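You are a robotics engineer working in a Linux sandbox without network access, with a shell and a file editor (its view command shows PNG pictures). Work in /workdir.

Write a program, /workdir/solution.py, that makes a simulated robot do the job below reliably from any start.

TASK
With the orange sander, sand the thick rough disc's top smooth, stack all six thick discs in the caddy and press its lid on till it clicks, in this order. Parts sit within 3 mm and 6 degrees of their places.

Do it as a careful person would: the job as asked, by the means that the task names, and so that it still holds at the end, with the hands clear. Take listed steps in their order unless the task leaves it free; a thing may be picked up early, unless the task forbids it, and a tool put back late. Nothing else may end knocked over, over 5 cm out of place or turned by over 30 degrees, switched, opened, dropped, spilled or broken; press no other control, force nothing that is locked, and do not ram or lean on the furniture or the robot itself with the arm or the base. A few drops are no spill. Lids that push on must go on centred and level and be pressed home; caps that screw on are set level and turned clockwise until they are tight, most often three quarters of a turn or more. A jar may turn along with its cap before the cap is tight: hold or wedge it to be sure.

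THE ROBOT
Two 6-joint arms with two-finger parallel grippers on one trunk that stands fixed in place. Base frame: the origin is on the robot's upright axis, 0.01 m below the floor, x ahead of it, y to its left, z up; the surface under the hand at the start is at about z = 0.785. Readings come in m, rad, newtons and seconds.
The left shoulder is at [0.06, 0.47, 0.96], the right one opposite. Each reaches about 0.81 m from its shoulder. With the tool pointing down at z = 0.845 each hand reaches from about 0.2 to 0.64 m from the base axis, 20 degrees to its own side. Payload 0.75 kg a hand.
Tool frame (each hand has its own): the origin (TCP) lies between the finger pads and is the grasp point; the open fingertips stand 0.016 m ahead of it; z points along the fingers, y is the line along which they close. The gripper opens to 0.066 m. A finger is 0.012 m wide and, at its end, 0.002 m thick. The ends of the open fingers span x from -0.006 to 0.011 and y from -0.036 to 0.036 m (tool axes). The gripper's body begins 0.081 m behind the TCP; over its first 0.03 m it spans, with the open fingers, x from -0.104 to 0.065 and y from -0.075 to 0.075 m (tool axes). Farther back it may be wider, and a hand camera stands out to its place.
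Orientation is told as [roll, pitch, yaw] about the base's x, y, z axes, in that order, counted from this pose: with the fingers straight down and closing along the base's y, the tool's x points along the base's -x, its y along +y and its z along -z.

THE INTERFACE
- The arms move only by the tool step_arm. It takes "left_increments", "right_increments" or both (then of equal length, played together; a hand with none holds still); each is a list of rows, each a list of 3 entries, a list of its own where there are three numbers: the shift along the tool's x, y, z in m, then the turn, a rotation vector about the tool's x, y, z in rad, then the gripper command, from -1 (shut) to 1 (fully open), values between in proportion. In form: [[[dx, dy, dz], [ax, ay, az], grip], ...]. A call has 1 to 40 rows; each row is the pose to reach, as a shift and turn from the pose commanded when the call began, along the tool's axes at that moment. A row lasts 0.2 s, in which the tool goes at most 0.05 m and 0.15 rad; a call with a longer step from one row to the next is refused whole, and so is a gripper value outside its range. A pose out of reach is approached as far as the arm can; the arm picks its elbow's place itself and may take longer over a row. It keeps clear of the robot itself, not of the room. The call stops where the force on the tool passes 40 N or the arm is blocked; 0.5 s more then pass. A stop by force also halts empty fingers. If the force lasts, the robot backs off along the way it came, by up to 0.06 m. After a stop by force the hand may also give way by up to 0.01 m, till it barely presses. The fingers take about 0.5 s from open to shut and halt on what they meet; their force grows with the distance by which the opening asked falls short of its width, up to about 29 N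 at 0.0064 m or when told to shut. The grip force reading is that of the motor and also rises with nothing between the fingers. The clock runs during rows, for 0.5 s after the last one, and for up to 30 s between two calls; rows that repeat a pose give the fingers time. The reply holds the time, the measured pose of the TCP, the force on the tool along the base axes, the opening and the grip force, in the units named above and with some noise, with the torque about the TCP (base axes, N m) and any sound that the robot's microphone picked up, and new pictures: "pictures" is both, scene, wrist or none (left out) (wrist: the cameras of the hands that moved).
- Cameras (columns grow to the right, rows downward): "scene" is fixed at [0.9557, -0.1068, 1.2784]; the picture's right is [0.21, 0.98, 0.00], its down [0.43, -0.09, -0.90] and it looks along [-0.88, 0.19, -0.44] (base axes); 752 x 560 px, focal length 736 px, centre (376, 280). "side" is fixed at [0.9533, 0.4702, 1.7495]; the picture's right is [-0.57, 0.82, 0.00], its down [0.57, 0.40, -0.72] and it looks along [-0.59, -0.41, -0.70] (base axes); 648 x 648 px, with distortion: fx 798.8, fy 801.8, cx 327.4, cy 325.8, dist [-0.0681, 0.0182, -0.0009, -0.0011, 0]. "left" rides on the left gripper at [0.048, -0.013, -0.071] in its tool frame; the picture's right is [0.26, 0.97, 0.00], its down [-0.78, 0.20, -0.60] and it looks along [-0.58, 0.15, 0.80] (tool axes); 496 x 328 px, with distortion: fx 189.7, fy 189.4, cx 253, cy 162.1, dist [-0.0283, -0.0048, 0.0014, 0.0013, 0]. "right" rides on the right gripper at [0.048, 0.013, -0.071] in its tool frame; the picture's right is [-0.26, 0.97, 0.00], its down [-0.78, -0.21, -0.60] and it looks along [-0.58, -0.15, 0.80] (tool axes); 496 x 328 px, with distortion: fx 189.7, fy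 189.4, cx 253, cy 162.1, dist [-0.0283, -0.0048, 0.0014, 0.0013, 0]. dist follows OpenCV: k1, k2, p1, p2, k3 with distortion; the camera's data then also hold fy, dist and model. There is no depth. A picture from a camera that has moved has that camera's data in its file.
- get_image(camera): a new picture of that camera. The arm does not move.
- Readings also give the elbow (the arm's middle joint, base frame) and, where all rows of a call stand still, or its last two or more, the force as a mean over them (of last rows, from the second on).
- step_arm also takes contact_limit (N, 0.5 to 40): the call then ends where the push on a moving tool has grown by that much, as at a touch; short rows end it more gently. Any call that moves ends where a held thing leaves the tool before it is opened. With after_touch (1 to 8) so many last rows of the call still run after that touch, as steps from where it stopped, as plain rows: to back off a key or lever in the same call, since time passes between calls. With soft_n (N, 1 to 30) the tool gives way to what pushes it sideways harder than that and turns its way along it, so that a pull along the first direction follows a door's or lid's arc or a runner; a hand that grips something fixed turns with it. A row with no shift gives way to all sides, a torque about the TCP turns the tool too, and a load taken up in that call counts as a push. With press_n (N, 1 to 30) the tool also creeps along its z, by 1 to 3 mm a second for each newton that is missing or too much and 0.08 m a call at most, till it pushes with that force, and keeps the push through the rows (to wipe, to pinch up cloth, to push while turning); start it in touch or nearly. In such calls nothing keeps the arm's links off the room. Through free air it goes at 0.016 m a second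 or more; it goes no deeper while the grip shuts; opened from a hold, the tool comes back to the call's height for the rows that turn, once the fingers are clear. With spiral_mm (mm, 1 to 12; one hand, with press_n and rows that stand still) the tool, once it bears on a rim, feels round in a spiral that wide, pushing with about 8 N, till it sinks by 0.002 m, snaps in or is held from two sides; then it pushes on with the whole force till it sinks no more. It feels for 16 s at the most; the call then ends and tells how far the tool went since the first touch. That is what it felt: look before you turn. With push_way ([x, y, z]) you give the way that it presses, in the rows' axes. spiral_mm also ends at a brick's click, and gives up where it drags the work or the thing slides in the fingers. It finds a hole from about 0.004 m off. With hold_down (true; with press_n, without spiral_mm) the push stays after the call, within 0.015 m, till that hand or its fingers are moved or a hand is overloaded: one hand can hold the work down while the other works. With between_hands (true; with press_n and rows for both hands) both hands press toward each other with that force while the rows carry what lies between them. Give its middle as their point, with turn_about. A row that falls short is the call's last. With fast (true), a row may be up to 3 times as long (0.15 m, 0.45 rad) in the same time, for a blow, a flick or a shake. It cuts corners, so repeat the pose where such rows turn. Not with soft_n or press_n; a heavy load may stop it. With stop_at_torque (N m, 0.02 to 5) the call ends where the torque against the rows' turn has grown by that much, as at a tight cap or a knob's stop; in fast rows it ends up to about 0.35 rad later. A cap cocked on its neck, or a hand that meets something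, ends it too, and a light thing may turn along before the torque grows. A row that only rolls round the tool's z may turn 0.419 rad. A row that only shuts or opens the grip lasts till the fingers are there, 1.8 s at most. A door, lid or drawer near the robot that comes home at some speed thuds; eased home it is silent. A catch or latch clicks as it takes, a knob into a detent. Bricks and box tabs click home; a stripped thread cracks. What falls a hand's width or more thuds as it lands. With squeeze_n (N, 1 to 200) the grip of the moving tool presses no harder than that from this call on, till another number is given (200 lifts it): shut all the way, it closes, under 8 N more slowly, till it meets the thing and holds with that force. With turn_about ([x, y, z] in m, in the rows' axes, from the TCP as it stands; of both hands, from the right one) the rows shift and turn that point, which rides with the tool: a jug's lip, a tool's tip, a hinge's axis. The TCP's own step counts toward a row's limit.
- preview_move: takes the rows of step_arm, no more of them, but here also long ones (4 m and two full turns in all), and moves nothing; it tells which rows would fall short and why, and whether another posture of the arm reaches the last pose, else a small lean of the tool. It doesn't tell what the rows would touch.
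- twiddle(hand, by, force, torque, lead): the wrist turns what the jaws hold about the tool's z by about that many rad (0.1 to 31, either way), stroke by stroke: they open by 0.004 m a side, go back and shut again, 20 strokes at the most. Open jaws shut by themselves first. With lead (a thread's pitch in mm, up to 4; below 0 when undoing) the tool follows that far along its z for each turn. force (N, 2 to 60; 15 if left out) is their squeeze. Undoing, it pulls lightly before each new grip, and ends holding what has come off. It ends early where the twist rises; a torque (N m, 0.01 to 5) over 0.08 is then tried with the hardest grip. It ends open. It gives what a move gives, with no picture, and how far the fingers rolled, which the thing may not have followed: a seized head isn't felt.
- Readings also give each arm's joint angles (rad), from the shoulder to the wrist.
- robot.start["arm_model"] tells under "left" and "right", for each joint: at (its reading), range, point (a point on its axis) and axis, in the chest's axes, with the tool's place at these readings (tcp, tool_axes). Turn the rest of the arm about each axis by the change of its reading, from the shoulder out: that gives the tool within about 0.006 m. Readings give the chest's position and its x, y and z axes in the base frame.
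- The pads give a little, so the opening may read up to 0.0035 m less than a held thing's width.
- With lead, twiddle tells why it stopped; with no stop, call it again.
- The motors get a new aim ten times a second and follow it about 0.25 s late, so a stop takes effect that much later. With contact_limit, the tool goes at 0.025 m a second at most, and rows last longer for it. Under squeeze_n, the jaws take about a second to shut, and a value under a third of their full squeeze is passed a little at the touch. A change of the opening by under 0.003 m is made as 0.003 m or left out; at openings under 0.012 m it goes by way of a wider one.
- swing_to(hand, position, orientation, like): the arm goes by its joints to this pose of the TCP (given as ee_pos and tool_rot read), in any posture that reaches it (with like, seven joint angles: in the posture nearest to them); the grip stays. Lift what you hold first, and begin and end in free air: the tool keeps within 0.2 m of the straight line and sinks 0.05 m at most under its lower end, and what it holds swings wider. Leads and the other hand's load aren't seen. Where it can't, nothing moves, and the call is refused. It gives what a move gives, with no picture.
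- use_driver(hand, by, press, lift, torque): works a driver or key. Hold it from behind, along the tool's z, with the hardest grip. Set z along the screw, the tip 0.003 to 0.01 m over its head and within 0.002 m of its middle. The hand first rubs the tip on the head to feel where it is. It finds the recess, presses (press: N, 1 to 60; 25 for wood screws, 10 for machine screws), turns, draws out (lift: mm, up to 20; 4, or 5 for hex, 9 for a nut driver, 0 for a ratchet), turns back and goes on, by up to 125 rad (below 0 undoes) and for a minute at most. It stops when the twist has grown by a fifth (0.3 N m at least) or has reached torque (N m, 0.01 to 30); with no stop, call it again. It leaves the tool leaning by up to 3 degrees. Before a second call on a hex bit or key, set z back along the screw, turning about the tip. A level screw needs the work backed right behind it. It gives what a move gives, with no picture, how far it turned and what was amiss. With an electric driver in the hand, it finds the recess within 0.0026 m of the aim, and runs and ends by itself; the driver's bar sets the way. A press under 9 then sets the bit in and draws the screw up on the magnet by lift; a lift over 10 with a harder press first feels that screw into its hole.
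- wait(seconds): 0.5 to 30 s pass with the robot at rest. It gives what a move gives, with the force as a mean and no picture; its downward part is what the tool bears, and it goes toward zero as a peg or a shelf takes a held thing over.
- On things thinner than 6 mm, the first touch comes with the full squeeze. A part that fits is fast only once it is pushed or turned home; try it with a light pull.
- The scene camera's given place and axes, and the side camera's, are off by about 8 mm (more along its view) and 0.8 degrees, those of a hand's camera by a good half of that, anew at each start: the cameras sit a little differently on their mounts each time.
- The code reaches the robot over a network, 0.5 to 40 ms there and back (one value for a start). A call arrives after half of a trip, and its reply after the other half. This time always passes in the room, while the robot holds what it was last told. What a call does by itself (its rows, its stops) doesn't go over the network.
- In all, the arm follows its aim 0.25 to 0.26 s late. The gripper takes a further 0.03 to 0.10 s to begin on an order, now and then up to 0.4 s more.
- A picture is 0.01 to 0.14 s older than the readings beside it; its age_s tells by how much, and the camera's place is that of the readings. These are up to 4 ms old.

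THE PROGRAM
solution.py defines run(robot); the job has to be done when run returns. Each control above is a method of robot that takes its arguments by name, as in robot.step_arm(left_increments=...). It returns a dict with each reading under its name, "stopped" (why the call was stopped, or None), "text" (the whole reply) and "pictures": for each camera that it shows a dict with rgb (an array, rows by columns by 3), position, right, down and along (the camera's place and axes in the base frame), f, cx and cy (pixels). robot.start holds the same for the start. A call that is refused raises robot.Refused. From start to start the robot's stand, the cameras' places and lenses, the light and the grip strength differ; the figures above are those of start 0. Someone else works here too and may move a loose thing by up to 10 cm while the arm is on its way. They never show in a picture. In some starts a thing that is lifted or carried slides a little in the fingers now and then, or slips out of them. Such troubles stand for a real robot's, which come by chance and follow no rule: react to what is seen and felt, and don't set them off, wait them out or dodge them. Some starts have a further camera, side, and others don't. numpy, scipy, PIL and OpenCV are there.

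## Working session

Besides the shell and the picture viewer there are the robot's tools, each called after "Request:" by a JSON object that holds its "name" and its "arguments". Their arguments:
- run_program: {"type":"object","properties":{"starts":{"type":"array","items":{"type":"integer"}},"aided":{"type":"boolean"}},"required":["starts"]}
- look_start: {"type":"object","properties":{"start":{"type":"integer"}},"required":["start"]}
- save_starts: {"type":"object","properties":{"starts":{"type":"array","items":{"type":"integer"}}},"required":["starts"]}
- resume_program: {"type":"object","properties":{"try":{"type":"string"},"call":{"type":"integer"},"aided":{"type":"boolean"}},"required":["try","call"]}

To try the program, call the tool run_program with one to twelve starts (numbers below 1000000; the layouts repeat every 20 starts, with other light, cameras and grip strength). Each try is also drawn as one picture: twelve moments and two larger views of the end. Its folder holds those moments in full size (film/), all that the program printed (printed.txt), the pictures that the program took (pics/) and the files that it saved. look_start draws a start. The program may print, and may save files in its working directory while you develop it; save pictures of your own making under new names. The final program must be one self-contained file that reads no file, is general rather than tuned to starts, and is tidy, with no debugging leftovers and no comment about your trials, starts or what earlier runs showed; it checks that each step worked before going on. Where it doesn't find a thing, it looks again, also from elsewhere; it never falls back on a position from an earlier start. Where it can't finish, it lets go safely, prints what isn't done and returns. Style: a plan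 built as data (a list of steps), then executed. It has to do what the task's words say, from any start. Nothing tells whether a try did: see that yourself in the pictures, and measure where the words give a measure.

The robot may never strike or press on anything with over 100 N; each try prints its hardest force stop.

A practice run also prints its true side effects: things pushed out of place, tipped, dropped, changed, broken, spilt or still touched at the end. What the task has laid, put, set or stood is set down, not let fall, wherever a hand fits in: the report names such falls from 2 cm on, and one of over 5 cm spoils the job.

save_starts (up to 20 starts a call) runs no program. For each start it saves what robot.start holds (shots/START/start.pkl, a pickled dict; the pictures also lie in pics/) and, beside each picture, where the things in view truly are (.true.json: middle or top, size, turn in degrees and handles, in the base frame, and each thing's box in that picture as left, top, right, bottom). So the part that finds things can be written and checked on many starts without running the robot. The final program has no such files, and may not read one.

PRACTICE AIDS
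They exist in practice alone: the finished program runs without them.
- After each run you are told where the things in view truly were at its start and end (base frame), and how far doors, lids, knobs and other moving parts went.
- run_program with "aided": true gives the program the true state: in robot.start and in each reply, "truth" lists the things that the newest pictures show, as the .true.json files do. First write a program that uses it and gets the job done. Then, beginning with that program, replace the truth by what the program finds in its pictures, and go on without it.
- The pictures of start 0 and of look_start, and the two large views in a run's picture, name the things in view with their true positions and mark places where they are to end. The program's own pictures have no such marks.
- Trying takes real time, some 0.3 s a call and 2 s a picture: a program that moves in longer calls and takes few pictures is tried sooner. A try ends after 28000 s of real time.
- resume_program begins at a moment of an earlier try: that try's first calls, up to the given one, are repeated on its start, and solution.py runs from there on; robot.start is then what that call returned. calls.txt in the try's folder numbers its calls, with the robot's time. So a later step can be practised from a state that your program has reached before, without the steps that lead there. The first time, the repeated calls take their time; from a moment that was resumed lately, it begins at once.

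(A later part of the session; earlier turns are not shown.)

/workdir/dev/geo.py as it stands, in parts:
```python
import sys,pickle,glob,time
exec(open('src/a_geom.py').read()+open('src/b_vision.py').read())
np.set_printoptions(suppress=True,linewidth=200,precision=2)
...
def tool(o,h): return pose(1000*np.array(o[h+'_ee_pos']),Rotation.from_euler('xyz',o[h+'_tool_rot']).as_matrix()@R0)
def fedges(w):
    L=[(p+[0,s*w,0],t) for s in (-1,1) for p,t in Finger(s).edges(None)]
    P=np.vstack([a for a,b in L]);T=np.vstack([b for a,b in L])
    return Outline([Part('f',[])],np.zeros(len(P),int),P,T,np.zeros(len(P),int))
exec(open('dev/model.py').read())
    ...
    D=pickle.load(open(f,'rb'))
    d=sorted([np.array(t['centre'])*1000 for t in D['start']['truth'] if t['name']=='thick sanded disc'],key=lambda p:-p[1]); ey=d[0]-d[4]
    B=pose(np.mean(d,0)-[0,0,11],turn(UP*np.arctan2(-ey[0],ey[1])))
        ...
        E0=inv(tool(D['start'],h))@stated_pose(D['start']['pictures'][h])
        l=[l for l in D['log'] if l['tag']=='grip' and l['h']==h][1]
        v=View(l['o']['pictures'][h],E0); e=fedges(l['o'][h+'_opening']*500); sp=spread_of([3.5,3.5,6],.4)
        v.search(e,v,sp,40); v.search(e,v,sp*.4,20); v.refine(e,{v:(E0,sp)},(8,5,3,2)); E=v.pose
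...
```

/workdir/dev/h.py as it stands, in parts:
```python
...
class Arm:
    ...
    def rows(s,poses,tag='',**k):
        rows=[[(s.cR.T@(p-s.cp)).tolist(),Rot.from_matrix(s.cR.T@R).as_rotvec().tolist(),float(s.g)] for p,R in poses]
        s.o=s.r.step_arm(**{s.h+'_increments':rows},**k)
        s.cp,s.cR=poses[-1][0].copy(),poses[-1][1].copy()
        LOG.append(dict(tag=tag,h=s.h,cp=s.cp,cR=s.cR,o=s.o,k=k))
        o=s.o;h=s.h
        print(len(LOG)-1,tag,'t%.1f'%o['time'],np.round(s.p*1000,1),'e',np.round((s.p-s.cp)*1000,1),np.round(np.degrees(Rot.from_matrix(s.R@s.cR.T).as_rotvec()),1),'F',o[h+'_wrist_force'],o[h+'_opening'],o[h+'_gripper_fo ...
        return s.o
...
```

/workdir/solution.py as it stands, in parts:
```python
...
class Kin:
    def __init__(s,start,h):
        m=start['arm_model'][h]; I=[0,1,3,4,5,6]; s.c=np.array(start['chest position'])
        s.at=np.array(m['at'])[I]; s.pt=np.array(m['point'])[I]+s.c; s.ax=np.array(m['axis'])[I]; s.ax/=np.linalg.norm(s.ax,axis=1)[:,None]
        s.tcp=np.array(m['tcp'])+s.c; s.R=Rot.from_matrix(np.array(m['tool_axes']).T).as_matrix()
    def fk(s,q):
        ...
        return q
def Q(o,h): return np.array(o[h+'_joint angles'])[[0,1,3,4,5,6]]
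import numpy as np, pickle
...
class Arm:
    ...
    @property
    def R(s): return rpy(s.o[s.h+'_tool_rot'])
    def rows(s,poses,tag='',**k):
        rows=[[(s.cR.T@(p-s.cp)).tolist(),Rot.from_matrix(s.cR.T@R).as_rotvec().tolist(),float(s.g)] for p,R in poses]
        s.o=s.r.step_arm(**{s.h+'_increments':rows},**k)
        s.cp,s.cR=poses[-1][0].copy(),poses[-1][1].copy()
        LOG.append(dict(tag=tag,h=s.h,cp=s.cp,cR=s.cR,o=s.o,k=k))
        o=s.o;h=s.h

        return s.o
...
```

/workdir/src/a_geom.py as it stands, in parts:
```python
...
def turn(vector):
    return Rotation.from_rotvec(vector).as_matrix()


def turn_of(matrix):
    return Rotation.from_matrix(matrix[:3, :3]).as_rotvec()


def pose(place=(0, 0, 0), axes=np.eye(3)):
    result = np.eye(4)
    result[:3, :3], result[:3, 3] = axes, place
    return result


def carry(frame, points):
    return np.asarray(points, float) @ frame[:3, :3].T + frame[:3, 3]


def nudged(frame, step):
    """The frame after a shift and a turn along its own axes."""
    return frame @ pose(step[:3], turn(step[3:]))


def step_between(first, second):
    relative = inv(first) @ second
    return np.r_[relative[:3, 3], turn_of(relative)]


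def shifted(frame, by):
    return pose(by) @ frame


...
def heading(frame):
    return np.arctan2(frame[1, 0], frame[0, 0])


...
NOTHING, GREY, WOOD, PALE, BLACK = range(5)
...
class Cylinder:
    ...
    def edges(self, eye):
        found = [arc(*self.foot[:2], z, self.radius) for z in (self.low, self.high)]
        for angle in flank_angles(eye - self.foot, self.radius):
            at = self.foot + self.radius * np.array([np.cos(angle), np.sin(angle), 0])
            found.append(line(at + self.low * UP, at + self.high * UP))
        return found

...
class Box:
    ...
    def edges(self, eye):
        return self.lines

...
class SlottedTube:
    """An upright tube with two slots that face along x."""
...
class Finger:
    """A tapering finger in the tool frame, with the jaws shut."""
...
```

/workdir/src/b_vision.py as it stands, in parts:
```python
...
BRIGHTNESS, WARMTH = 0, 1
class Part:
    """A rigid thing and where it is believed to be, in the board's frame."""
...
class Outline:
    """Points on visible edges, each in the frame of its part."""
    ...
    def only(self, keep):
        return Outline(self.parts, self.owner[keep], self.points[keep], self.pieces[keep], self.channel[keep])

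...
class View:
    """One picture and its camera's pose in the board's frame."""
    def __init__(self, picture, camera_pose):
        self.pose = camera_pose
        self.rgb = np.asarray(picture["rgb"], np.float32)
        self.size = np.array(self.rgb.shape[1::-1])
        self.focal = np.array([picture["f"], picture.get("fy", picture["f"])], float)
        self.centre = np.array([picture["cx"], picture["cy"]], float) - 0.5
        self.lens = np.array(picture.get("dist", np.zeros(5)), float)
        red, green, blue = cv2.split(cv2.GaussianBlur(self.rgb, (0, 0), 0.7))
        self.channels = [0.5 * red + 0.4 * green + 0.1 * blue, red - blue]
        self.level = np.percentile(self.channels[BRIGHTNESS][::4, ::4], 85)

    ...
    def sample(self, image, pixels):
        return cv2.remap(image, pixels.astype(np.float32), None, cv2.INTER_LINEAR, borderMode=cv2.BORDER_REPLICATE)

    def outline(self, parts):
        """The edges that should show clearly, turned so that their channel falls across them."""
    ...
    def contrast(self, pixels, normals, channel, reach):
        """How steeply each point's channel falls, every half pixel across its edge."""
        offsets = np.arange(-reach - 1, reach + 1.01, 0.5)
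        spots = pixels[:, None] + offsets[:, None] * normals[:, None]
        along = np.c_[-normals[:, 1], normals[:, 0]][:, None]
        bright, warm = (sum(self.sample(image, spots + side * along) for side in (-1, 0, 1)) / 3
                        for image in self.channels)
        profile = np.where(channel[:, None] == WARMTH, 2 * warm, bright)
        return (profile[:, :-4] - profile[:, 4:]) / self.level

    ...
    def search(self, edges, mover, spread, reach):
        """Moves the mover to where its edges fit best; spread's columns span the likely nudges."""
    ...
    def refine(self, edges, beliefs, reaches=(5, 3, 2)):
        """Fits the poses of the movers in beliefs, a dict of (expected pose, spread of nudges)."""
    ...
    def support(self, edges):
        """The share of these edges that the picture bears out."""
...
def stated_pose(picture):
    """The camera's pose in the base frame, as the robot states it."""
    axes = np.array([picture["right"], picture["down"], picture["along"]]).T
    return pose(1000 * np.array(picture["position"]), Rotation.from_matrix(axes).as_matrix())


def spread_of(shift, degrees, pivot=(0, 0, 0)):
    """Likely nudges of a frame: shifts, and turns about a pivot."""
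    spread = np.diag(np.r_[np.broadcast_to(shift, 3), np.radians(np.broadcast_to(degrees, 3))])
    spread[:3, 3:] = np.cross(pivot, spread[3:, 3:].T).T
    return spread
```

View /workdir/v/z.png

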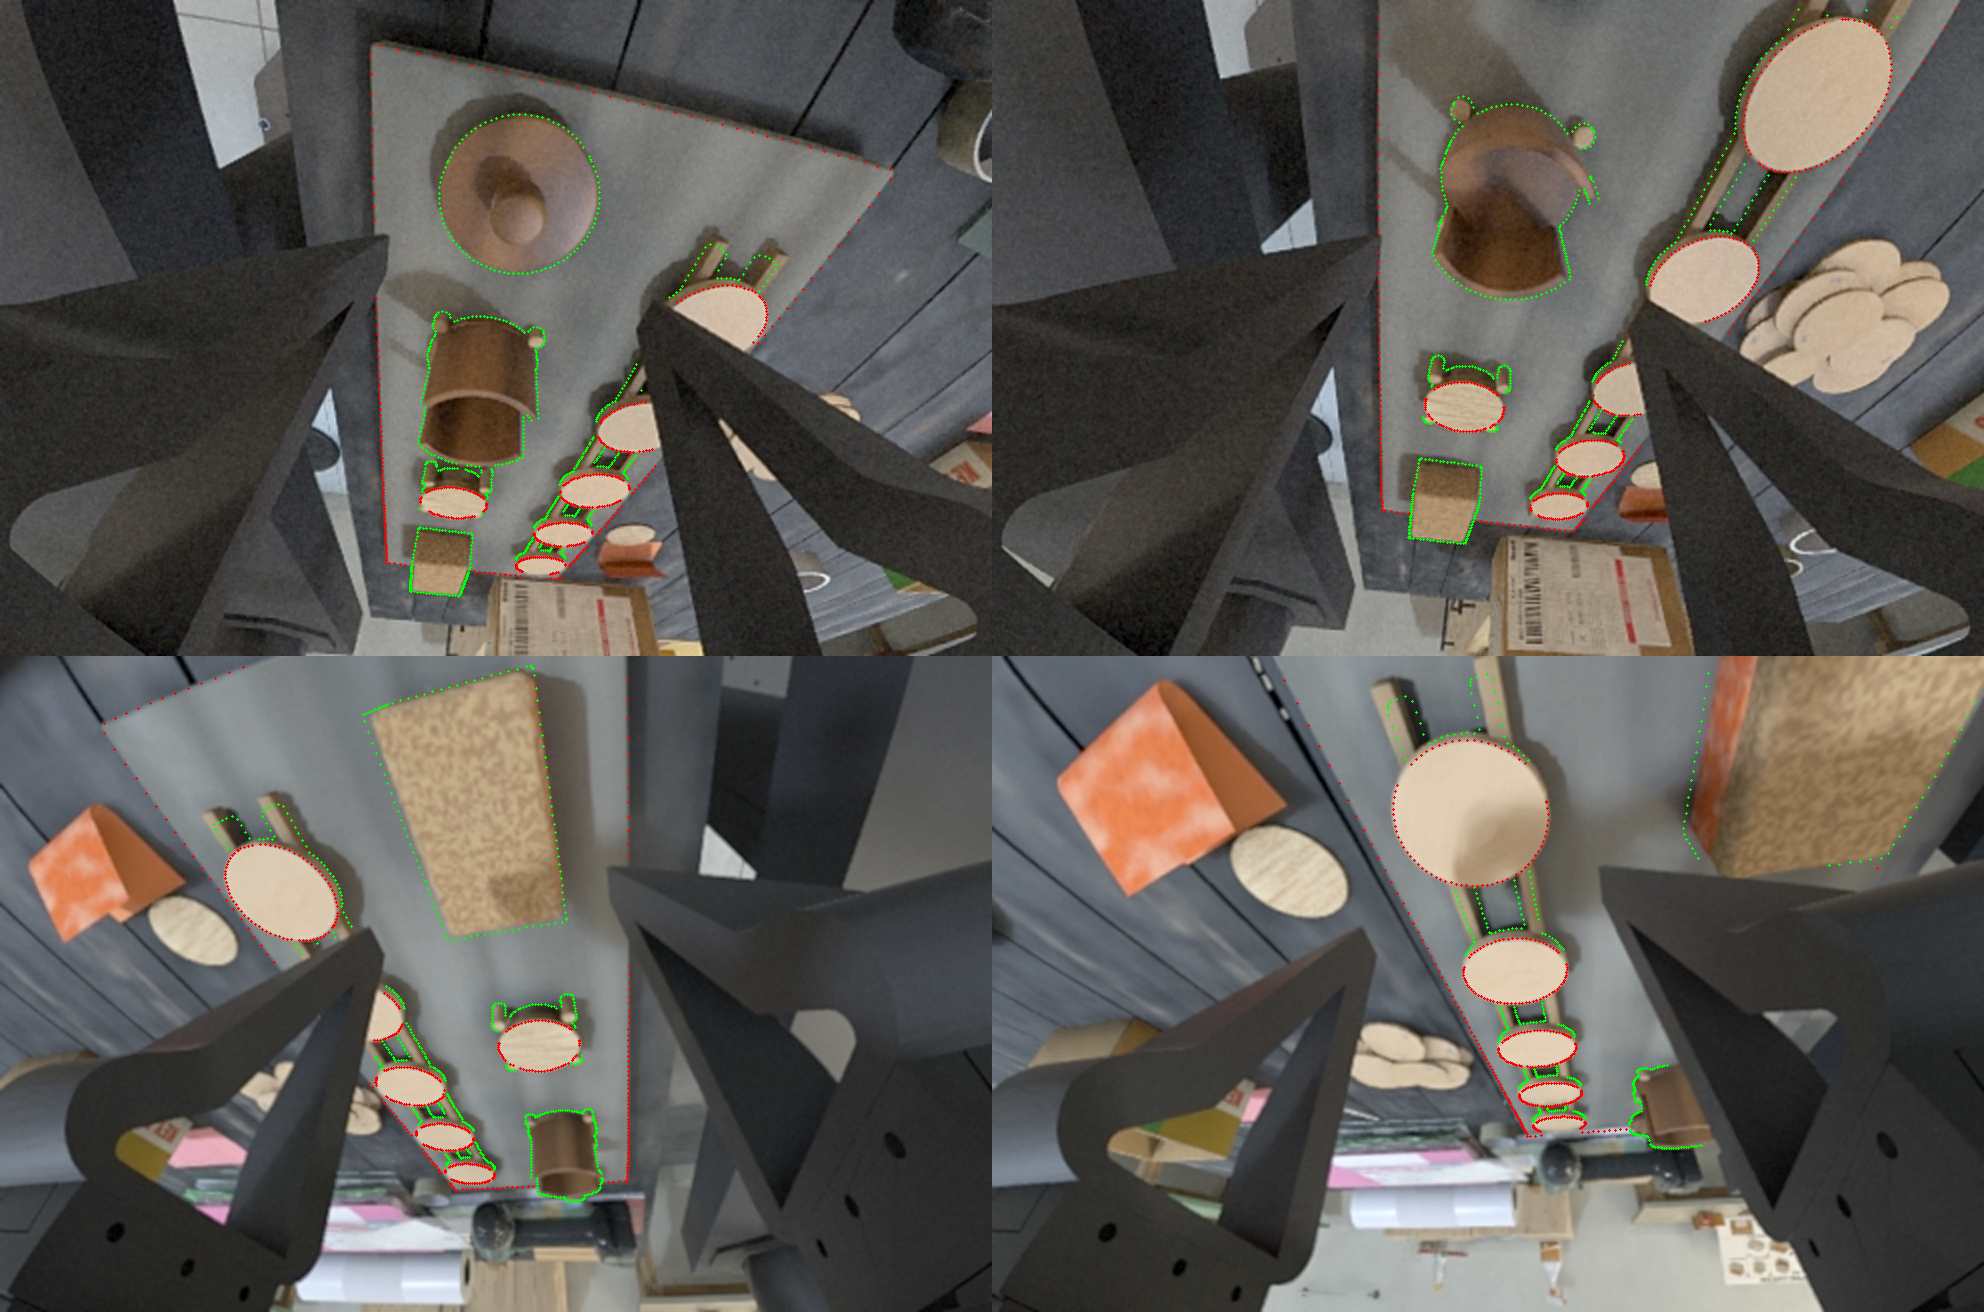

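```bash
cd /workdir; python3 - <<'E'
s=open('src/b_vision.py').read()
s=s.replace("0.1 * blue, red - blue]","0.1 * blue, 2 * (red - blue)]")
s=s.replace("""        bright, warm = (sum(self.sample(image, spots + side * along) for side in (-1, 0, 1)) / 3
                        for image in self.channels)
        profile = np.where(channel[:, None] == WARMTH, 2 * warm, bright)
""","""        profiles = [sum(self.sample(image, spots + side * along) for side in (-1, 0, 1)) / 3 for image in self.channels]
        profile = np.choose(channel[:, None], profiles)
""")
open('src/b_vision.py','w').write(s)
s=open('dev/geo.py').read()
s=s.replace("""def fedges(w):
    L=[(p+[0,s*w,0],t) for s in (-1,1) for p,t in Finger(s).edges(None)]
    P=np.vstack([a for a,b in L]);T=np.vstack([b for a,b in L])
    return Outline([Part('f',[])],np.zeros(len(P),int),P,T,np.zeros(len(P),int))""","""def fedges(ws):
    L=[(p+[0,s*w,0],t,np.full(len(p),i)) for i,w in enumerate(ws) for s in (-1,1) for p,t in Finger(s).edges(None)]
    P,T,C=(np.concatenate(c) for c in zip(*L))
    return Outline([Part('f',[])],0*C,P,T,C)""")
s=s.replace("""        l=[l for l in D['log'] if l['tag']=='grip' and l['h']==h][1]
        v=View(l['o']['pictures'][h],E0); e=fedges(l['o'][h+'_opening']*500);""","""        ls=[l['o'] for l in D['log'] if l['tag']=='grip' and l['h']==h]; ls=[ls[0],ls[2],ls[3]]
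        vs=[View(o['pictures'][h],E0) for o in ls]; v=vs[0]; v.channels=[u.channels[0] for u in vs]; e=fedges([o[h+'_opening']*500 for o in ls]);""")
open('dev/geo.py','w').write(s)
E
cat > dev/model.py <<'E'
def model():
    P=[Part('board',[Box((-157.6,-239.7,-18),(41.7,239.7,-.4),GREY,NOTHING,6)])]
    P+=[Part('rail%d'%s,[Box((s*14-2.9,-200,0),(s*14+2.9,200,7.9))]) for s in(-1,1)]
    P+=[Part('ped',[Cylinder(19.7,0,12)],(-100,-35,0)),Part('rough',[Cylinder(24.8,0.3,5.9,top=PALE)],(-100,-35,12))]
    for a in(-1,1):
        for b in(-1,1):
            P+=[Part('ppeg',[Cylinder(3.8,0.5,15.2,20.85*a,20.85*b)],(-100,-35,0)),Part('cpeg',[Cylinder(3.8,0.5,6.7,24.4*a,24.4*b)],(-100,105,0))]
    P+=[Part('disc',[Cylinder(24.8,0.3,5.9,top=PALE)],(0,y,8)) for y in range(-160,161,80)]
    P+=[Part('cfloor',[Cylinder(29.8,0.5,4.5)],(-100,105,0)),Part('cwall',[SlottedTube(26.5,29.7,4.5,47.9,np.radians(32.7))],(-100,105,0))]
    P+=[Part('lidplug',[Cylinder(25.5,1,6)],(-100,200,0)),Part('lidplate',[Cylinder(29.8,6.5,10.3)],(-100,200,0)),Part('lidknob',[Cylinder(9.6,10.3,26.3)],(-100,200,0))]
    P+=[Part('sander',[Box((-25.5,-42,1),(25.5,42,29.6))],(-100,-175,0))]
    return P
E
python3 dev/geo.py 1 | awk 'NR<=30 || NR>58'
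```

```text
runs/003_start0/log.pkl left [-2.71 -5.48  2.85 -0.   -0.   -0.  ] 0.8354766857297188
   [-49. 129. 153.] dp [-0.07 -0.16  1.  ] dR [-0.52  0.55 -4.09] sup 0.96 1109 0.17s
   [-50. 162.  84.] dp [-0.21  0.17  0.75] dR [-0.43  0.23 -3.9 ] sup 0.95 1117 0.17s
   [-100.  201.   87.] dp [-0.32  0.01  0.42] dR [-0.41  0.18 -3.89] sup 0.97 1110 0.16s
   [-99. 107. 106.] dp [-0.57  0.24  0.76] dR [-0.47  0.24 -3.92] sup 0.95 1045 0.16s
   [-100.   63.  105.] dp [-0.84  0.22  0.56] dR [-0.41  0.27 -4.02] sup 0.96 926 0.14s
   [  0. 160.  64.] dp [0.19 0.33 0.83] dR [-0.42 -0.71 -3.89] sup 0.97 992 0.14s
   [ 1. 82. 64.] dp [-0.01  0.13  1.11] dR [-0.41 -0.7  -3.9 ] sup 0.95 751 0.11s
runs/003_start0/log.pkl right [ 2.95  3.67 -7.47 -0.   -0.01  0.  ] 0.8910769442171623
   [ -49. -130.  150.] dp [-3.66  8.84 -0.22] dR [ 1.94 -2.6   2.64] sup 0.96 973 0.15s
   [ -51. -102.   74.] dp [-4.64  8.69  0.84] dR [ 2.13 -2.78  2.66] sup 0.95 923 0.14s
   [-101. -176.   92.] dp [-3.19  8.78  0.94] dR [ 2.17 -2.22  2.79] sup 0.93 1068 0.15s
   [-100.  -37.   73.] dp [-6.06  9.77  0.83] dR [ 2.56 -2.32  2.63] sup 0.96 748 0.12s
   [  -1. -161.   64.] dp [-2.09  5.85  1.85] dR [ 1.19 -3.66  2.16] sup 0.89 828 0.13s
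   [ -0. -83.  65.] dp [-3.31  7.43  2.21] dR [ 1.69 -3.4   2.14] sup 0.87 760 0.12s
runs/003_start1/log.pkl left [-0.12  0.08  4.84 -0.01 -0.   -0.  ] 0.7669249949751399
   [-51. 131. 146.] dp [-0.41 -5.13  1.34] dR [-0.22 -1.66 -2.81] sup 0.96 1053 0.15s
   [-51. 159.  85.] dp [-0.91 -4.99  0.63] dR [-0.15 -1.67 -3.03] sup 0.96 1054 0.14s
   [-98. 202.  84.] dp [-0.97 -5.23  0.51] dR [-0.29 -1.67 -3.14] sup 0.96 1019 0.14s
   [-100.  107.  104.] dp [-1.96 -5.66  0.92] dR [-0.53 -1.79 -2.93] sup 0.97 1013 0.14s
   [-99.  62. 104.] dp [-2.1  -5.63  1.21] dR [-0.55 -1.77 -2.77] sup 0.97 878 0.14s
   [  0. 160.  64.] dp [-1.28 -4.    0.26] dR [ 0.12 -2.14 -2.8 ] sup 0.97 954 0.14s
   [ 0. 81. 63.] dp [-2.04 -4.9   0.84] dR [-0.01 -2.27 -2.67] sup 0.93 744 0.11s
runs/003_start1/log.pkl right [ -1.     2.96 -14.17   0.    -0.    -0.01] 0.8724564934191976
   [ -51. -130.  150.] dp [-2.04  0.64  0.53] dR [ 1.26  0.62 -1.25] sup 0.92 968 0.14s
   [ -50. -100.   72.] dp [-0.4  -0.99  0.18] dR [ 1.23  0.82 -1.69] sup 0.87 921 0.13s
   [-100. -175.   90.] dp [-0.8  -0.28  0.3 ] dR [ 1.18  0.7  -1.8 ] sup 0.83 1033 0.14s
   [-99. -37.  74.] dp [-0.39 -0.92 -0.46] dR [ 1.1   0.96 -1.58] sup 0.90 793 0.11s
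   [  -3. -160.   64.] dp [ 2.02 -1.36  1.89] dR [ 1.3   0.76 -1.88] sup 0.87 842 0.12s
   [ -0. -82.  63.] dp [ 1.65 -1.3   1.09] dR [ 1.37  0.73 -1.73] sup 0.83 762 0.11s
   [  -3. -161.   63.] dp [-0.46 -2.83 -2.76] dR [-2.17 -0.47  1.93] sup 0.91 927 0.13s
   [ -0. -81.  64.] dp [-0.08 -2.6  -3.43] dR [-2.27 -0.86  1.73] sup 0.87 780 0.12s
0.17353282482111798
board hi0 +0.06 hi1 +0.14 hi2 -0.35 lo0 +0.09 lo1 +0.07 lo2 +0.00
cfloor hi +0.10 lo +0.23 r +0.04
cpeg hi -0.13 lo +0.55 out -0.01 r +0.02
cwall hi -0.14 lo -0.00 ri -0.47 ro -0.00 slot +0.27
disc hi -0.00 lo -0.11 r -0.05
lidknob hi -0.38 lo +0.00 r +0.04
lidplate hi -0.29 lo +0.45 r +0.11
lidplug hi +0.00 lo +1.35 r -0.31
ped hi +0.00 lo -0.42 r -0.13
ppeg hi -0.17 lo +0.38 out -0.03 r +0.01
rail-1 hi0 +0.07 hi1 -0.27 hi2 -0.17 lo0 -0.16 lo1 +0.60 lo2 +1.02
rail1 hi0 -0.00 hi1 -0.28 hi2 -0.12 lo0 +1.40 lo1 +0.58 lo2 -1.27
rough hi -0.20 lo +0.22 r +0.04
sander hi0 +0.09 hi1 -0.06 hi2 -0.19 lo0 +0.44 lo1 -0.25 lo2 +0.95
```

```bash
cd /workdir; cat > src/c_bench.py <<'E'
# --------------------------------------------------------------------------
# The sanding board. Its frame: the origin on its top under the middle of the
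# rails, x away from the robot, y along the rails, z up
# --------------------------------------------------------------------------

SURFACE_GUESS = 800.0
DISC_RADIUS, DISC_HEIGHT = 25.0, 6.0
RAIL_SEATS = [np.array([0.0, y, 8.0]) for y in (160, 80, 0, -80, -160)]
ROUGH_SEAT = np.array([-100.0, -35.0, 12.0])
CADDY_SEAT = np.array([-100.0, 105.0, 0.0])
LID_SEAT = np.array([-100.0, 200.0, 0.0])
SANDER_SEAT = np.array([-100.0, -175.0, 0.0])
CADDY_FLOOR, CADDY_HEIGHT = 5.0, 48.0
LID_PLUG = 6.0


def pegs(seat, offset, height):
    return [Cylinder(3.8, 0.5, height, seat[0] + x, seat[1] + y) for x in (-offset, offset) for y in (-offset, offset)]


def pale_rounds(view, height):
    """Where the picture shows disc-sized bright rounds, were they level at that height."""
    camera = np.array([[view.focal[0], 0, view.centre[0]], [0, view.focal[1], view.centre[1]], [0, 0, 1]])
    bright = view.channels[BRIGHTNESS] * (view.channels[WARMTH] > 0.15 * view.channels[BRIGHTNESS])
    eye, found = view.pose[:3, 3], []
    for level in np.linspace(0.35, 0.9, 12) * np.percentile(bright, 99.8):
        for contour in cv2.findContours((bright > level).astype(np.uint8), cv2.RETR_LIST, cv2.CHAIN_APPROX_NONE)[0]:
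            if not 40 < len(contour) < 600:
                continue
            flat = cv2.undistortPoints(contour.astype(np.float32), camera, view.lens)[:, 0]
            rays = np.c_[flat, np.ones(len(flat))] @ view.pose[:3, :3].T
            if rays[:, 2].max() > -0.1:
                continue
            rim = eye[:2] + rays[:, :2] * (height - eye[2]) / rays[:, 2:]
            middle = np.linalg.lstsq(np.c_[2 * rim, np.ones(len(rim))], np.sum(rim ** 2, 1), rcond=None)[0][:2]
            radii = norm(rim - middle, axis=1)
            is_new = all(norm(middle - other) > 15 for other in found)
            if is_new and abs(radii.mean() - DISC_RADIUS) < 5 and radii.std() < 1.8:
                found.append(middle)
    return np.reshape(found, (-1, 2))


class Bench:
    """The board and everything on it."""

    def __init__(self):
        self.frame = None
        self.scene_pose = None
        self.board = Part("board", [
            Box((-157.6, -239.7, -18), (41.7, 239.7, -0.6), GREY, NOTHING, spacing=6.0),
            Box((-16.9, -199.7, 0), (-11.1, 199.7, 7.8)), Box((11.1, -199.7, 0), (16.9, 199.7, 7.8)),
            Cylinder(19.7, 0, 12, *ROUGH_SEAT[:2]), *pegs(ROUGH_SEAT, 20.85, 15.0), *pegs(CADDY_SEAT, 24.4, 6.6)])
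        disc = [Cylinder(24.8, 0.3, 5.9, top=PALE)]
        self.rough = Part("rough disc", disc, ROUGH_SEAT)
        self.discs = [Part(f"sanded disc {i + 1}", disc, seat) for i, seat in enumerate(RAIL_SEATS)] + [self.rough]
        self.sander = Part("sander", [Box((-25.5, -42, 1), (25.5, 42, 29.5))], SANDER_SEAT)
        self.caddy = Part("caddy", [Cylinder(29.8, 0.5, 4.7), SlottedTube(26.5, 29.7, 4.7, 47.8, np.radians(33))], CADDY_SEAT)
        self.lid = Part("lid", [Cylinder(25.5, 1.5, 6.6), Cylinder(29.9, 6.6, 10.1), Cylinder(9.7, 10.1, 26)], LID_SEAT)
        self.parts = [self.board, self.sander, self.caddy, self.lid, *self.discs]

    def frames_shown(self, view):
        """Poses of the board in the base frame that would put its discs on the rounds in the picture."""
        eye = view.pose[:3, 3]
        rounds = (pale_rounds(view, SURFACE_GUESS) - eye[:2]) @ [1, 1j]
        seats = np.array([disc.pose[:2, 3] for disc in self.discs]) @ [1, 1j]
        found = {}
        for a, b in itertools.permutations(rounds, 2):
            for i, j in itertools.combinations(range(len(RAIL_SEATS)), 2):
                factor = (b - a) / (seats[j] - seats[i])
                gaps = np.abs((a + factor * (seats - seats[i]))[:, None] - rounds)
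                pairs = tuple(np.where(gaps.min(1) < 18, gaps.argmin(1), -1))
                if abs(abs(factor) - 1) < 0.2 and pairs.count(-1) <= 2 and j - i > found.get(pairs, (0,))[0]:
                    origin = a - factor * seats[i]
                    top = eye + np.array([origin.real, origin.imag, SURFACE_GUESS - eye[2]]) / abs(factor)
                    found[pairs] = j - i, pose(top - (RAIL_SEATS[0][2] + DISC_HEIGHT) * UP, turn(np.angle(factor) * UP))
        return [found[pairs][1] for pairs in sorted(found, key=lambda pairs: pairs.count(-1))[:6]]

    def find(self, picture):
        """Looks for the board; gives the camera's pose in the board's frame, or None."""
        stated = stated_pose(picture)
        view = View(picture, stated)
        for frame in self.frames_shown(view):
            view.pose = guess = inv(frame) @ stated
            spread = spread_of((3, 3, 8), 1.0, inv(guess)[:3, 3])
            view.search(view.outline(self.parts), view, spread, 20)
            edges = view.outline(self.parts)
            view.refine(edges, {view: (guess, spread)}, (8, 5, 3, 2))
            if view.support(edges) > 0.7:
                frame = stated @ inv(view.pose)
                self.frame = pose(frame[:3, 3], turn(heading(frame) * UP))
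                return view.pose
        return None


E
cat > /tmp/a.py <<'E'
import pickle,json,glob,time
exec(''.join(open(f).read() for f in sorted(glob.glob('src/[abc]_*.py'))))
np.set_printoptions(suppress=True,linewidth=200,precision=1)
for i in range(20):
    s=pickle.load(open(f'shots/{i}/start.pkl','rb'))
    d=sorted({tuple(t['centre']) for f in glob.glob(f'shots/{i}/pics/*.true.json') for t in json.load(open(f))['things'] if t['name']=='thick sanded disc'},key=lambda p:-p[1]); d=np.array(d)*1000; ey=d[0]-d[4]
    B=pose(np.mean(d,0)-[0,0,11],turn(UP*np.arctan2(-ey[0],ey[1]))); out=[]
    for c,p in s['pictures'].items():
        b=Bench(); r=b.find(p)
        if r is None: out.append(c+' --')
        else:
            v=View(p,r); out.append('%s %.0f %.2f'%(c,norm(b.frame[:3,3]-B[:3,3]),v.support(v.outline(b.parts))))
    def tilt(h,P):
        for t in range(0,50):
            w=carry(B,np.array(P)+[0,h*210*np.sin(np.radians(t)),210*np.cos(np.radians(t))])
            if norm(w-[60,h*470,960])<585: return t
        return 99
    print(i,out,'L',tilt(1,[-100,105,70]),[tilt(1,[0,y,60]) for y in(160,80,0)],tilt(1,[-100,-35,60]),'R',tilt(-1,[-100,105,70]),[tilt(-1,[0,y,60]) for y in(0,-80,-160)],tilt(-1,[-100,-35,60]))
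E
time python3 /tmp/a.py
```

```text
0 ['scene 10 0.96', 'right 27 0.95', 'left 21 0.96', 'side 4 0.94'] L 0 [0, 0, 0] 0 R 24 [11, 0, 0] 0
1 ['scene 13 0.96', 'right 19 0.89', 'left --', 'side 9 0.90'] L 0 [0, 1, 23] 12 R 10 [0, 0, 0] 0
2 ['scene 9 0.91', 'right --', 'left --', 'side 10 0.98'] L 0 [0, 0, 13] 0 R 33 [23, 1, 0] 0
3 ['scene 13 0.92', 'right 12 0.80', 'left --', 'side 7 0.93'] L 0 [0, 15, 37] 18 R 16 [5, 0, 0] 0
4 ['scene 12 0.94', 'right --', 'left 29 0.91', 'side 12 0.96'] L 0 [0, 0, 0] 0 R 38 [30, 9, 0] 0
5 ['scene 5 0.93', 'right 17 0.89', 'left --', 'side 11 0.91'] L 0 [0, 10, 32] 21 R 0 [0, 0, 0] 0
6 ['scene 6 0.94', 'right 7 0.98', 'left --', 'side 4 0.90'] L 0 [0, 0, 6] 0 R 12 [0, 0, 0] 0
7 ['scene 9 0.95', 'right --', 'left --', 'side 14 0.94'] L 0 [0, 20, 42] 26 R 12 [5, 0, 0] 0
8 ['scene 16 0.95', 'right --', 'left 21 0.82', 'side 8 0.96'] L 0 [0, 6, 28] 18 R 11 [6, 0, 0] 0
9 ['scene 12 0.88', 'right 15 0.97', 'left 14 1.00', 'side 4 0.90'] L 0 [0, 0, 1] 0 R 14 [1, 0, 0] 0
10 ['scene 19 0.93', 'right 20 0.75', 'left --', 'side 18 0.98'] L 0 [1, 22, 46] 30 R 21 [25, 4, 0] 0
11 ['scene 22 0.86', 'right --', 'left --', 'side 6 0.90'] L 0 [0, 0, 11] 1 R 31 [27, 6, 0] 0
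12 ['scene 3 0.94', 'right 14 0.86', 'left --', 'side 12 0.92'] L 0 [0, 0, 12] 0 R 25 [12, 0, 0] 0
13 ['scene 15 0.93', 'right 24 0.80', 'left --', 'side 11 0.97'] L 0 [0, 0, 17] 8 R 19 [15, 0, 0] 0
14 ['scene 7 0.94', 'right --', 'left 11 0.80', 'side 14 0.94'] L 0 [0, 0, 18] 4 R 23 [12, 0, 0] 0
15 ['scene 20 0.95', 'right 31 0.94', 'left --', 'side 3 0.95'] L 0 [0, 0, 6] 0 R 27 [20, 0, 0] 0
16 ['scene 13 0.95', 'right --', 'left 25 0.86', 'side 10 0.91'] L 0 [0, 0, 7] 0 R 29 [17, 0, 0] 0
17 ['scene 9 0.97', 'right 10 0.81', 'left --', 'side 14 0.95'] L 0 [0, 0, 16] 8 R 20 [15, 0, 0] 0
18 ['scene 6 0.92', 'right --', 'left --', 'side 11 0.91'] L 0 [0, 4, 25] 9 R 24 [14, 0, 0] 0
19 ['scene 6 0.94', 'right --', 'left 19 0.97', 'side 12 0.94'] L 0 [0, 0, 0] 0 R 33 [27, 6, 0] 0
real	0m10.799s
user	0m17.959s
sys	0m0.914s
```

```bash
cd /workdir; cat > src/d_hand.py <<'E'
# --------------------------------------------------------------------------
# The arms
# --------------------------------------------------------------------------

FINGERS_DOWN = np.diag([-1.0, 1.0, -1.0])
TIPS = pose((3.0, 0.0, Finger.TIP_Z))
WIDE_OPEN = 66.0
JOINTS = [0, 1, 3, 4, 5, 6]


class Linkage:
    """An arm's kinematics in the base frame."""

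    def __init__(self, start, side):
        model = start["arm_model"][side]
        chest = pose(1000 * np.array(start["chest position"]))
        self.zero = np.array(model["at"])[JOINTS]
        self.points = carry(chest, 1000 * np.array(model["point"])[JOINTS])
        self.axes = np.array([axis / norm(axis) for axis in np.array(model["axis"])[JOINTS]])
        tool_axes = Rotation.from_matrix(np.transpose(model["tool_axes"])).as_matrix()
        self.tool = chest @ pose(1000 * np.array(model["tcp"]), tool_axes)
        self.shoulder, elbow, wrist = self.points[[1, 2, 4]]
        self.length = norm(elbow - self.shoulder) + norm(wrist - elbow)
        self.wrist = carry(inv(self.tool), wrist)

    def forward(self, joints):
        """The tool's pose, and its rate of change with each joint."""
        moved, points, axes = np.eye(4), [], []
        for point, axis, rotation in zip(self.points, self.axes, turn(self.axes * (joints - self.zero)[:, None])):
            points.append(carry(moved, point))
            axes.append(moved[:3, :3] @ axis)
            moved = moved @ pose(point - rotation @ point, rotation)
        tool = moved @ self.tool
        return tool, np.c_[np.cross(axes, tool[:3, 3] - points), axes].T

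    def inverse(self, goal, joints):
        for _ in range(20):
            tool, rates = self.forward(joints)
            miss = np.r_[goal[:3, 3] - tool[:3, 3], turn_of(goal @ inv(tool))]
            step = np.linalg.solve(rates.T @ rates + 1e-4 * np.eye(6), rates.T @ miss)
            joints = joints + step / max(1, np.abs(step).max() / 0.25)
            if norm(step) < 1e-4:
                break
        return joints

    def stretch(self, tool):
        """The way from the shoulder to the wrist."""
        return carry(tool, self.wrist) - self.shoulder

    def in_reach(self, tool):
        stretch = self.stretch(tool)
        return shifted(tool, stretch * min(0, (self.length - 5) / norm(stretch) - 1))

    def friction_lag(self, tool):
        """How far each joint stays behind its aim (rad), going backward and going forward."""
        out = norm(self.stretch(tool)[:2]) / 1000
        return np.array([[-3, -8 - 78 * out, -12.5, -3, -5.5, -3.5], [4, 15 - 42 * out, 2, 3, 5, 4]]) / 1000


class Hand:
    """Moves a pair of fingertips in the board's frame. The hand's camera tells where they truly are."""

    def __init__(self, robot, side, bench):
        self.robot, self.side, self.bench = robot, side, bench
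        self.outward = 1 if side == "left" else -1
        self.linkage = Linkage(robot.start, side)
        self.read(robot.start)
        self.mount = inv(self.reading) @ stated_pose(robot.start["pictures"][side])
        self.fingers = [Part("finger", [Finger(-1)]), Part("finger", [Finger(1)])]
        self.aim, self.aim_known = self.reading, False
        self.forward = np.zeros(6, bool)
        self.extra_lag = np.zeros((2, 6))
        self.place_error, self.turn_error = np.zeros(3), np.eye(3)
        self.jaws = WIDE_OPEN
        self.held, self.grip = None, np.eye(4)

    def read(self, reply):
        self.reply = reply
        axes = Rotation.from_euler("xyz", reply[self.side + "_tool_rot"]).as_matrix() @ FINGERS_DOWN
        self.reading = pose(1000 * np.array(reply[self.side + "_ee_pos"]), axes)
        self.joints = self.linkage.inverse(self.reading, np.array(reply[self.side + "_joint angles"])[JOINTS])
        self.opening = 1000 * reply[self.side + "_opening"]
        self.force = np.array(reply[self.side + "_wrist_force"])

    @property
    def tips(self):
        stated = inv(self.bench.frame) @ self.reading @ TIPS
        return pose(stated[:3, 3] + self.place_error, self.turn_error @ stated[:3, :3])

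    def reading_for(self, tips):
        return self.bench.frame @ pose(tips[:3, 3] - self.place_error, self.turn_error.T @ tips[:3, :3]) @ inv(TIPS)

    def axes(self, lean=0.0, twist=0.0):
        """Fingers down and closing across the rails, the wrist leaning (degrees) to the arm's own side."""
        return turn((twist - self.outward * np.pi / 2) * UP) @ turn([0, -np.radians(lean), 0]) @ FINGERS_DOWN

    def reaches(self, tips):
        return norm(self.linkage.stretch(self.reading_for(tips))) < self.linkage.length - 18

    def swing(self, tool):
        """Goes to a pose in the base frame, after which the arm's aim is known exactly."""
        angles = Rotation.from_matrix(tool[:3, :3] @ FINGERS_DOWN).as_euler("xyz")
        self.read(self.robot.swing_to(hand=self.side, position=(tool[:3, 3] / 1000).tolist(),
                                      orientation=angles.tolist(), like=list(self.reply[self.side + "_joint angles"])))
        self.aim, self.aim_known = tool, True

    def play(self, aims, picture=False, **options):
        """Sends aims in the base frame as rows. Tells whether they ran to their end."""
        steps, last = [], self.aim
        for aim in aims:
            step = step_between(last, aim)
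            count = int(max(norm(step[:3]) / 48, norm(step[3:]) / 0.145)) + 1
            steps += [nudged(last, step * (i + 1) / count) for i in range(count)]
            last = aim
        while steps:
            batch, steps = steps[:40], steps[40:]
            rows = [[(step[:3] / 1000).tolist(), step[3:].tolist(), 2 * self.jaws / WIDE_OPEN - 1]
                    for step in (step_between(self.aim, aim).round(6) for aim in batch)]
            options["pictures"] = "wrist" if picture and not steps else "none"
            self.read(self.robot.step_arm(**{self.side + "_increments": rows}, **options))
            self.aim = batch[-1]
            if self.reply["stopped"]:
                self.aim, self.aim_known = self.reading, False
                return False
        return True

    def follow(self, path, settle=1, free=True, **options):
        """Leads the tips through the poses, each joint aimed ahead by as much as its friction holds it back."""
        goal = expected = self.joints
        aim = self.linkage.inverse(self.aim, self.joints)
        aims, moved, columns = [], np.zeros(6, bool), np.arange(6)
        for tips in path:
            tool = self.linkage.in_reach(self.reading_for(tips))
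            goal = self.linkage.inverse(tool, goal)
            moving = np.abs(goal - expected) > np.where((goal > expected) == self.forward, 0.0003, 0.001)
            self.forward = np.where(moving, goal > expected, self.forward)
            lag = (self.linkage.friction_lag(tool) + self.extra_lag)[1 * self.forward, columns]
            expected, aim = np.where(moving, goal, expected), np.where(moving, goal + lag, aim)
            moved |= moving
            aims.append(self.linkage.forward(aim)[0])
        finished = self.play(aims + aims[-1:] * settle, **options)
        if finished and free:
            self.extra_lag[1 * self.forward, columns] += 0.35 * moved * np.clip(expected - self.joints, -0.012, 0.012)
        return finished

    def way(self, *corners, pace=35.0):
        """Poses along straight lines from the tips through the corners, at most pace apart."""
        path = [self.tips]
        for corner in corners:
            start, step = path[-1], step_between(path[-1], corner)
            count = int(max(norm(step[:3]) / pace, norm(step[3:]) / 0.12)) + 1
            path += [nudged(start, step * (i + 1) / count) for i in range(count)]
        return path[1:]

    def go(self, *corners, pace=35.0, **options):
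        return self.follow(self.way(*corners, pace=pace), **options)

    def set_jaws(self, opening, **options):
        self.jaws = opening
        self.play([self.aim] * 3, **options)

    def picture(self):
        if self.side not in (self.reply.get("pictures") or {}):
            self.reply = {**self.reply, "pictures": self.robot.get_image(camera=self.side)["pictures"]}
        return self.reply["pictures"][self.side]

    def calibrate(self):
        """Finds how the camera sits on the hand from the fingers' outlines at several openings."""
        views, edges = [], []
        for number, opening in enumerate((WIDE_OPEN, 20.0, 44.0)):
            self.set_jaws(opening, picture=True)
            views.append(View(self.picture(), self.mount))
            edges += [(points + [0, side * self.opening / 2, 0], pieces, np.full(len(points), number))
                      for side in (-1, 1) for points, pieces in Finger(side).edges(None)]
        self.jaws = WIDE_OPEN
        points, pieces, channel = (np.concatenate(column) for column in zip(*edges))
        edges = Outline([Part("fingers", [])], 0 * channel, points, pieces, channel)
        view, spread = views[0], spread_of((4, 4, 7), 0.4)
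        view.channels = [each.channels[BRIGHTNESS] for each in views]
        view.search(edges, view, spread, 45)
        view.search(edges, view, 0.4 * spread, 20)
        view.refine(edges, {view: (self.mount, spread)}, (8, 5, 3, 2))
        if view.support(edges) < 0.5:
            return False
        self.mount = view.pose
        return True

    def outline(self, view):
        tool = view.pose @ inv(self.mount)
        for side, finger in zip((-1, 1), self.fingers):
            finger.pose = tool @ pose((0, side * self.opening / 2, 0))
        if self.held:
            self.held.pose = tool @ TIPS @ self.grip
        return view.outline(self.bench.parts + self.fingers)

    def scenery(self, view):
        edges = self.outline(view)
        return edges.only(~edges.of(self.held)) if self.held else edges

    def look(self):
        """Corrects the belief about the hand's pose from its camera; gives the view, or None."""
        expected = self.tips @ inv(TIPS) @ self.mount
        view = View(self.picture(), expected)
        pivot = (inv(self.mount) @ TIPS)[:3, 3]
        loose = spread_of(10, 3, pivot)
        best, best_support = expected, 0.0
        for scales in ((0.2,), (0.6, 0.2), (1.0, 0.5, 0.2)):
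            view.pose = expected
            for scale in scales:
                edges = self.scenery(view)
                view.search(edges, view, scale * loose, round(10 + 45 * scale))
            view.refine(edges, {view: (expected, loose)}, (6, 4))
            edges = self.scenery(view)
            view.refine(edges, {view: (expected, loose)}, (4, 3, 2))
            support = view.support(edges)
            if support > best_support + 0.03:
                best, best_support = view.pose, support
            if best_support > 0.75:
                break
        if best_support < 0.5:
            return None
        view.pose = best
        seen, believed = view.pose @ inv(self.mount) @ TIPS, self.tips
        self.place_error = self.place_error + seen[:3, 3] - believed[:3, 3]
        self.turn_error = turn(turn_of(seen[:3, :3] @ believed[:3, :3].T @ self.turn_error))
        return view


E
cat > dev/rec.py <<'E'


import pickle as _pk
LOG=[]
class Rec:
    def __init__(s,robot): s._r=robot; s.start=robot.start; s.Refused=robot.Refused
    def __getattr__(s,n):
        def f(**k):
            o=getattr(s._r,n)(**k); LOG.append(dict(call=n,k=k,o=o,tag=''))
            extra={a:b for a,b in o.items() if a not in s.start and a not in('pictures','truth') and 'joints allow' not in a and 'mean' not in a}
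            if o.get('stopped') or extra: print('   #%d'%(len(LOG)-1),o.get('stopped'),extra)
            return o
        return f
np.set_printoptions(suppress=True,linewidth=200,precision=1,floatmode='fixed')
def say(*a): print('#%d'%(len(LOG)-1),*a)
def true_frame(start):
    d=sorted([np.array(t['centre'])*1000 for t in start['truth'] if t['name']=='thick sanded disc'],key=lambda p:-p[1]); ey=d[0]-d[4]
    return pose(np.mean(d,0)-[0,0,11],turn(UP*np.arctan2(-ey[0],ey[1])))
E
cat > dev/e4.py <<'E'
def run(robot):
    try: exp(Rec(robot))
    finally: _pk.dump(dict(start=robot.start,log=LOG),open('log.pkl','wb'))
def setup(robot,use):
    b=Bench(); b.find(robot.start['pictures']['scene']); H={s:Hand(robot,s,b) for s in('left','right')}
    for h in H.values(): h.swing(pose((300,h.outward*400,1050),h.axes()))
    h=H[use]; h.go(pose((-50,h.outward*100,110),h.axes()),settle=2); say(h.calibrate()); h.go(pose((-50,h.outward*100,100),h.axes()),picture=True); say(h.look() is not None,h.place_error)
    return b,h
def to(h,T,tag='',**k):
    h.go(T,picture=True,**k); a=h.tips[:3,3]-T[:3,3]; v=h.look(); say(tag,T[:3,3],'read',a,'seen',h.tips[:3,3]-T[:3,3],np.degrees(turn_of(h.tips@inv(T))),'F',h.force,v is not None); return v
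def exp(robot):
    b,h=setup(robot,'right'); TB=true_frame(robot.start)
    def tr(n): return [(carry(inv(TB),1000*np.array(t['centre'])),{k:v for k,v in t.items() if k not in('name','centre','size')}) for t in LOG[-1]['o'].get('truth',[]) if t['name']==n]
    A=h.axes(0)
    to(h,pose((-100,-35,50),A),'before')
    to(h,pose((-100,-175,75),A),settle=2)
    for z in (55,38,20,10): to(h,pose((-100,-175,z),A),pace=8)
    h.set_jaws(0,picture=True); h.look(); say(h.opening,tr('orange sander')); h.held=b.sander; h.grip=inv(h.tips)@b.sander.pose; A=h.tips[:3,:3]
    to(h,pose((-100,-175,55),A),pace=15); say(tr('orange sander'))
    for rep in range(4):
        to(h,pose((-100,-35,55),A),settle=2)
        for z in (40,33): to(h,pose((-100,-35,z),A),pace=8)
        for z in ((28,24,20,15,10) if rep==0 else (16,)):
            to(h,pose((-100,-35,z),A),pace=3,free=False,settle=3); say(tr('orange sander'))
        if rep==0: print(h.reply['text'])
        a0=h.aim
        rows=[shifted(a0,b.frame[:3,:3]@[0,y,0]) for y in [8,16,8,0,-8,-16,-8,0]*5]
        h.play(rows,picture=True); h.look(); say(h.tips[:3,3],h.force,tr('orange sander'),tr('thick rough disc'))
        to(h,pose((-100,-35,55),A),pace=15)
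        to(h,pose((-100,15,95),A),'check',settle=2); say(tr('thick rough disc'))
        robot.get_image(camera='scene')
E
cat src/[a-d]_*.py dev/rec.py dev/e4.py > solution.py
```

```text
(no output)
```

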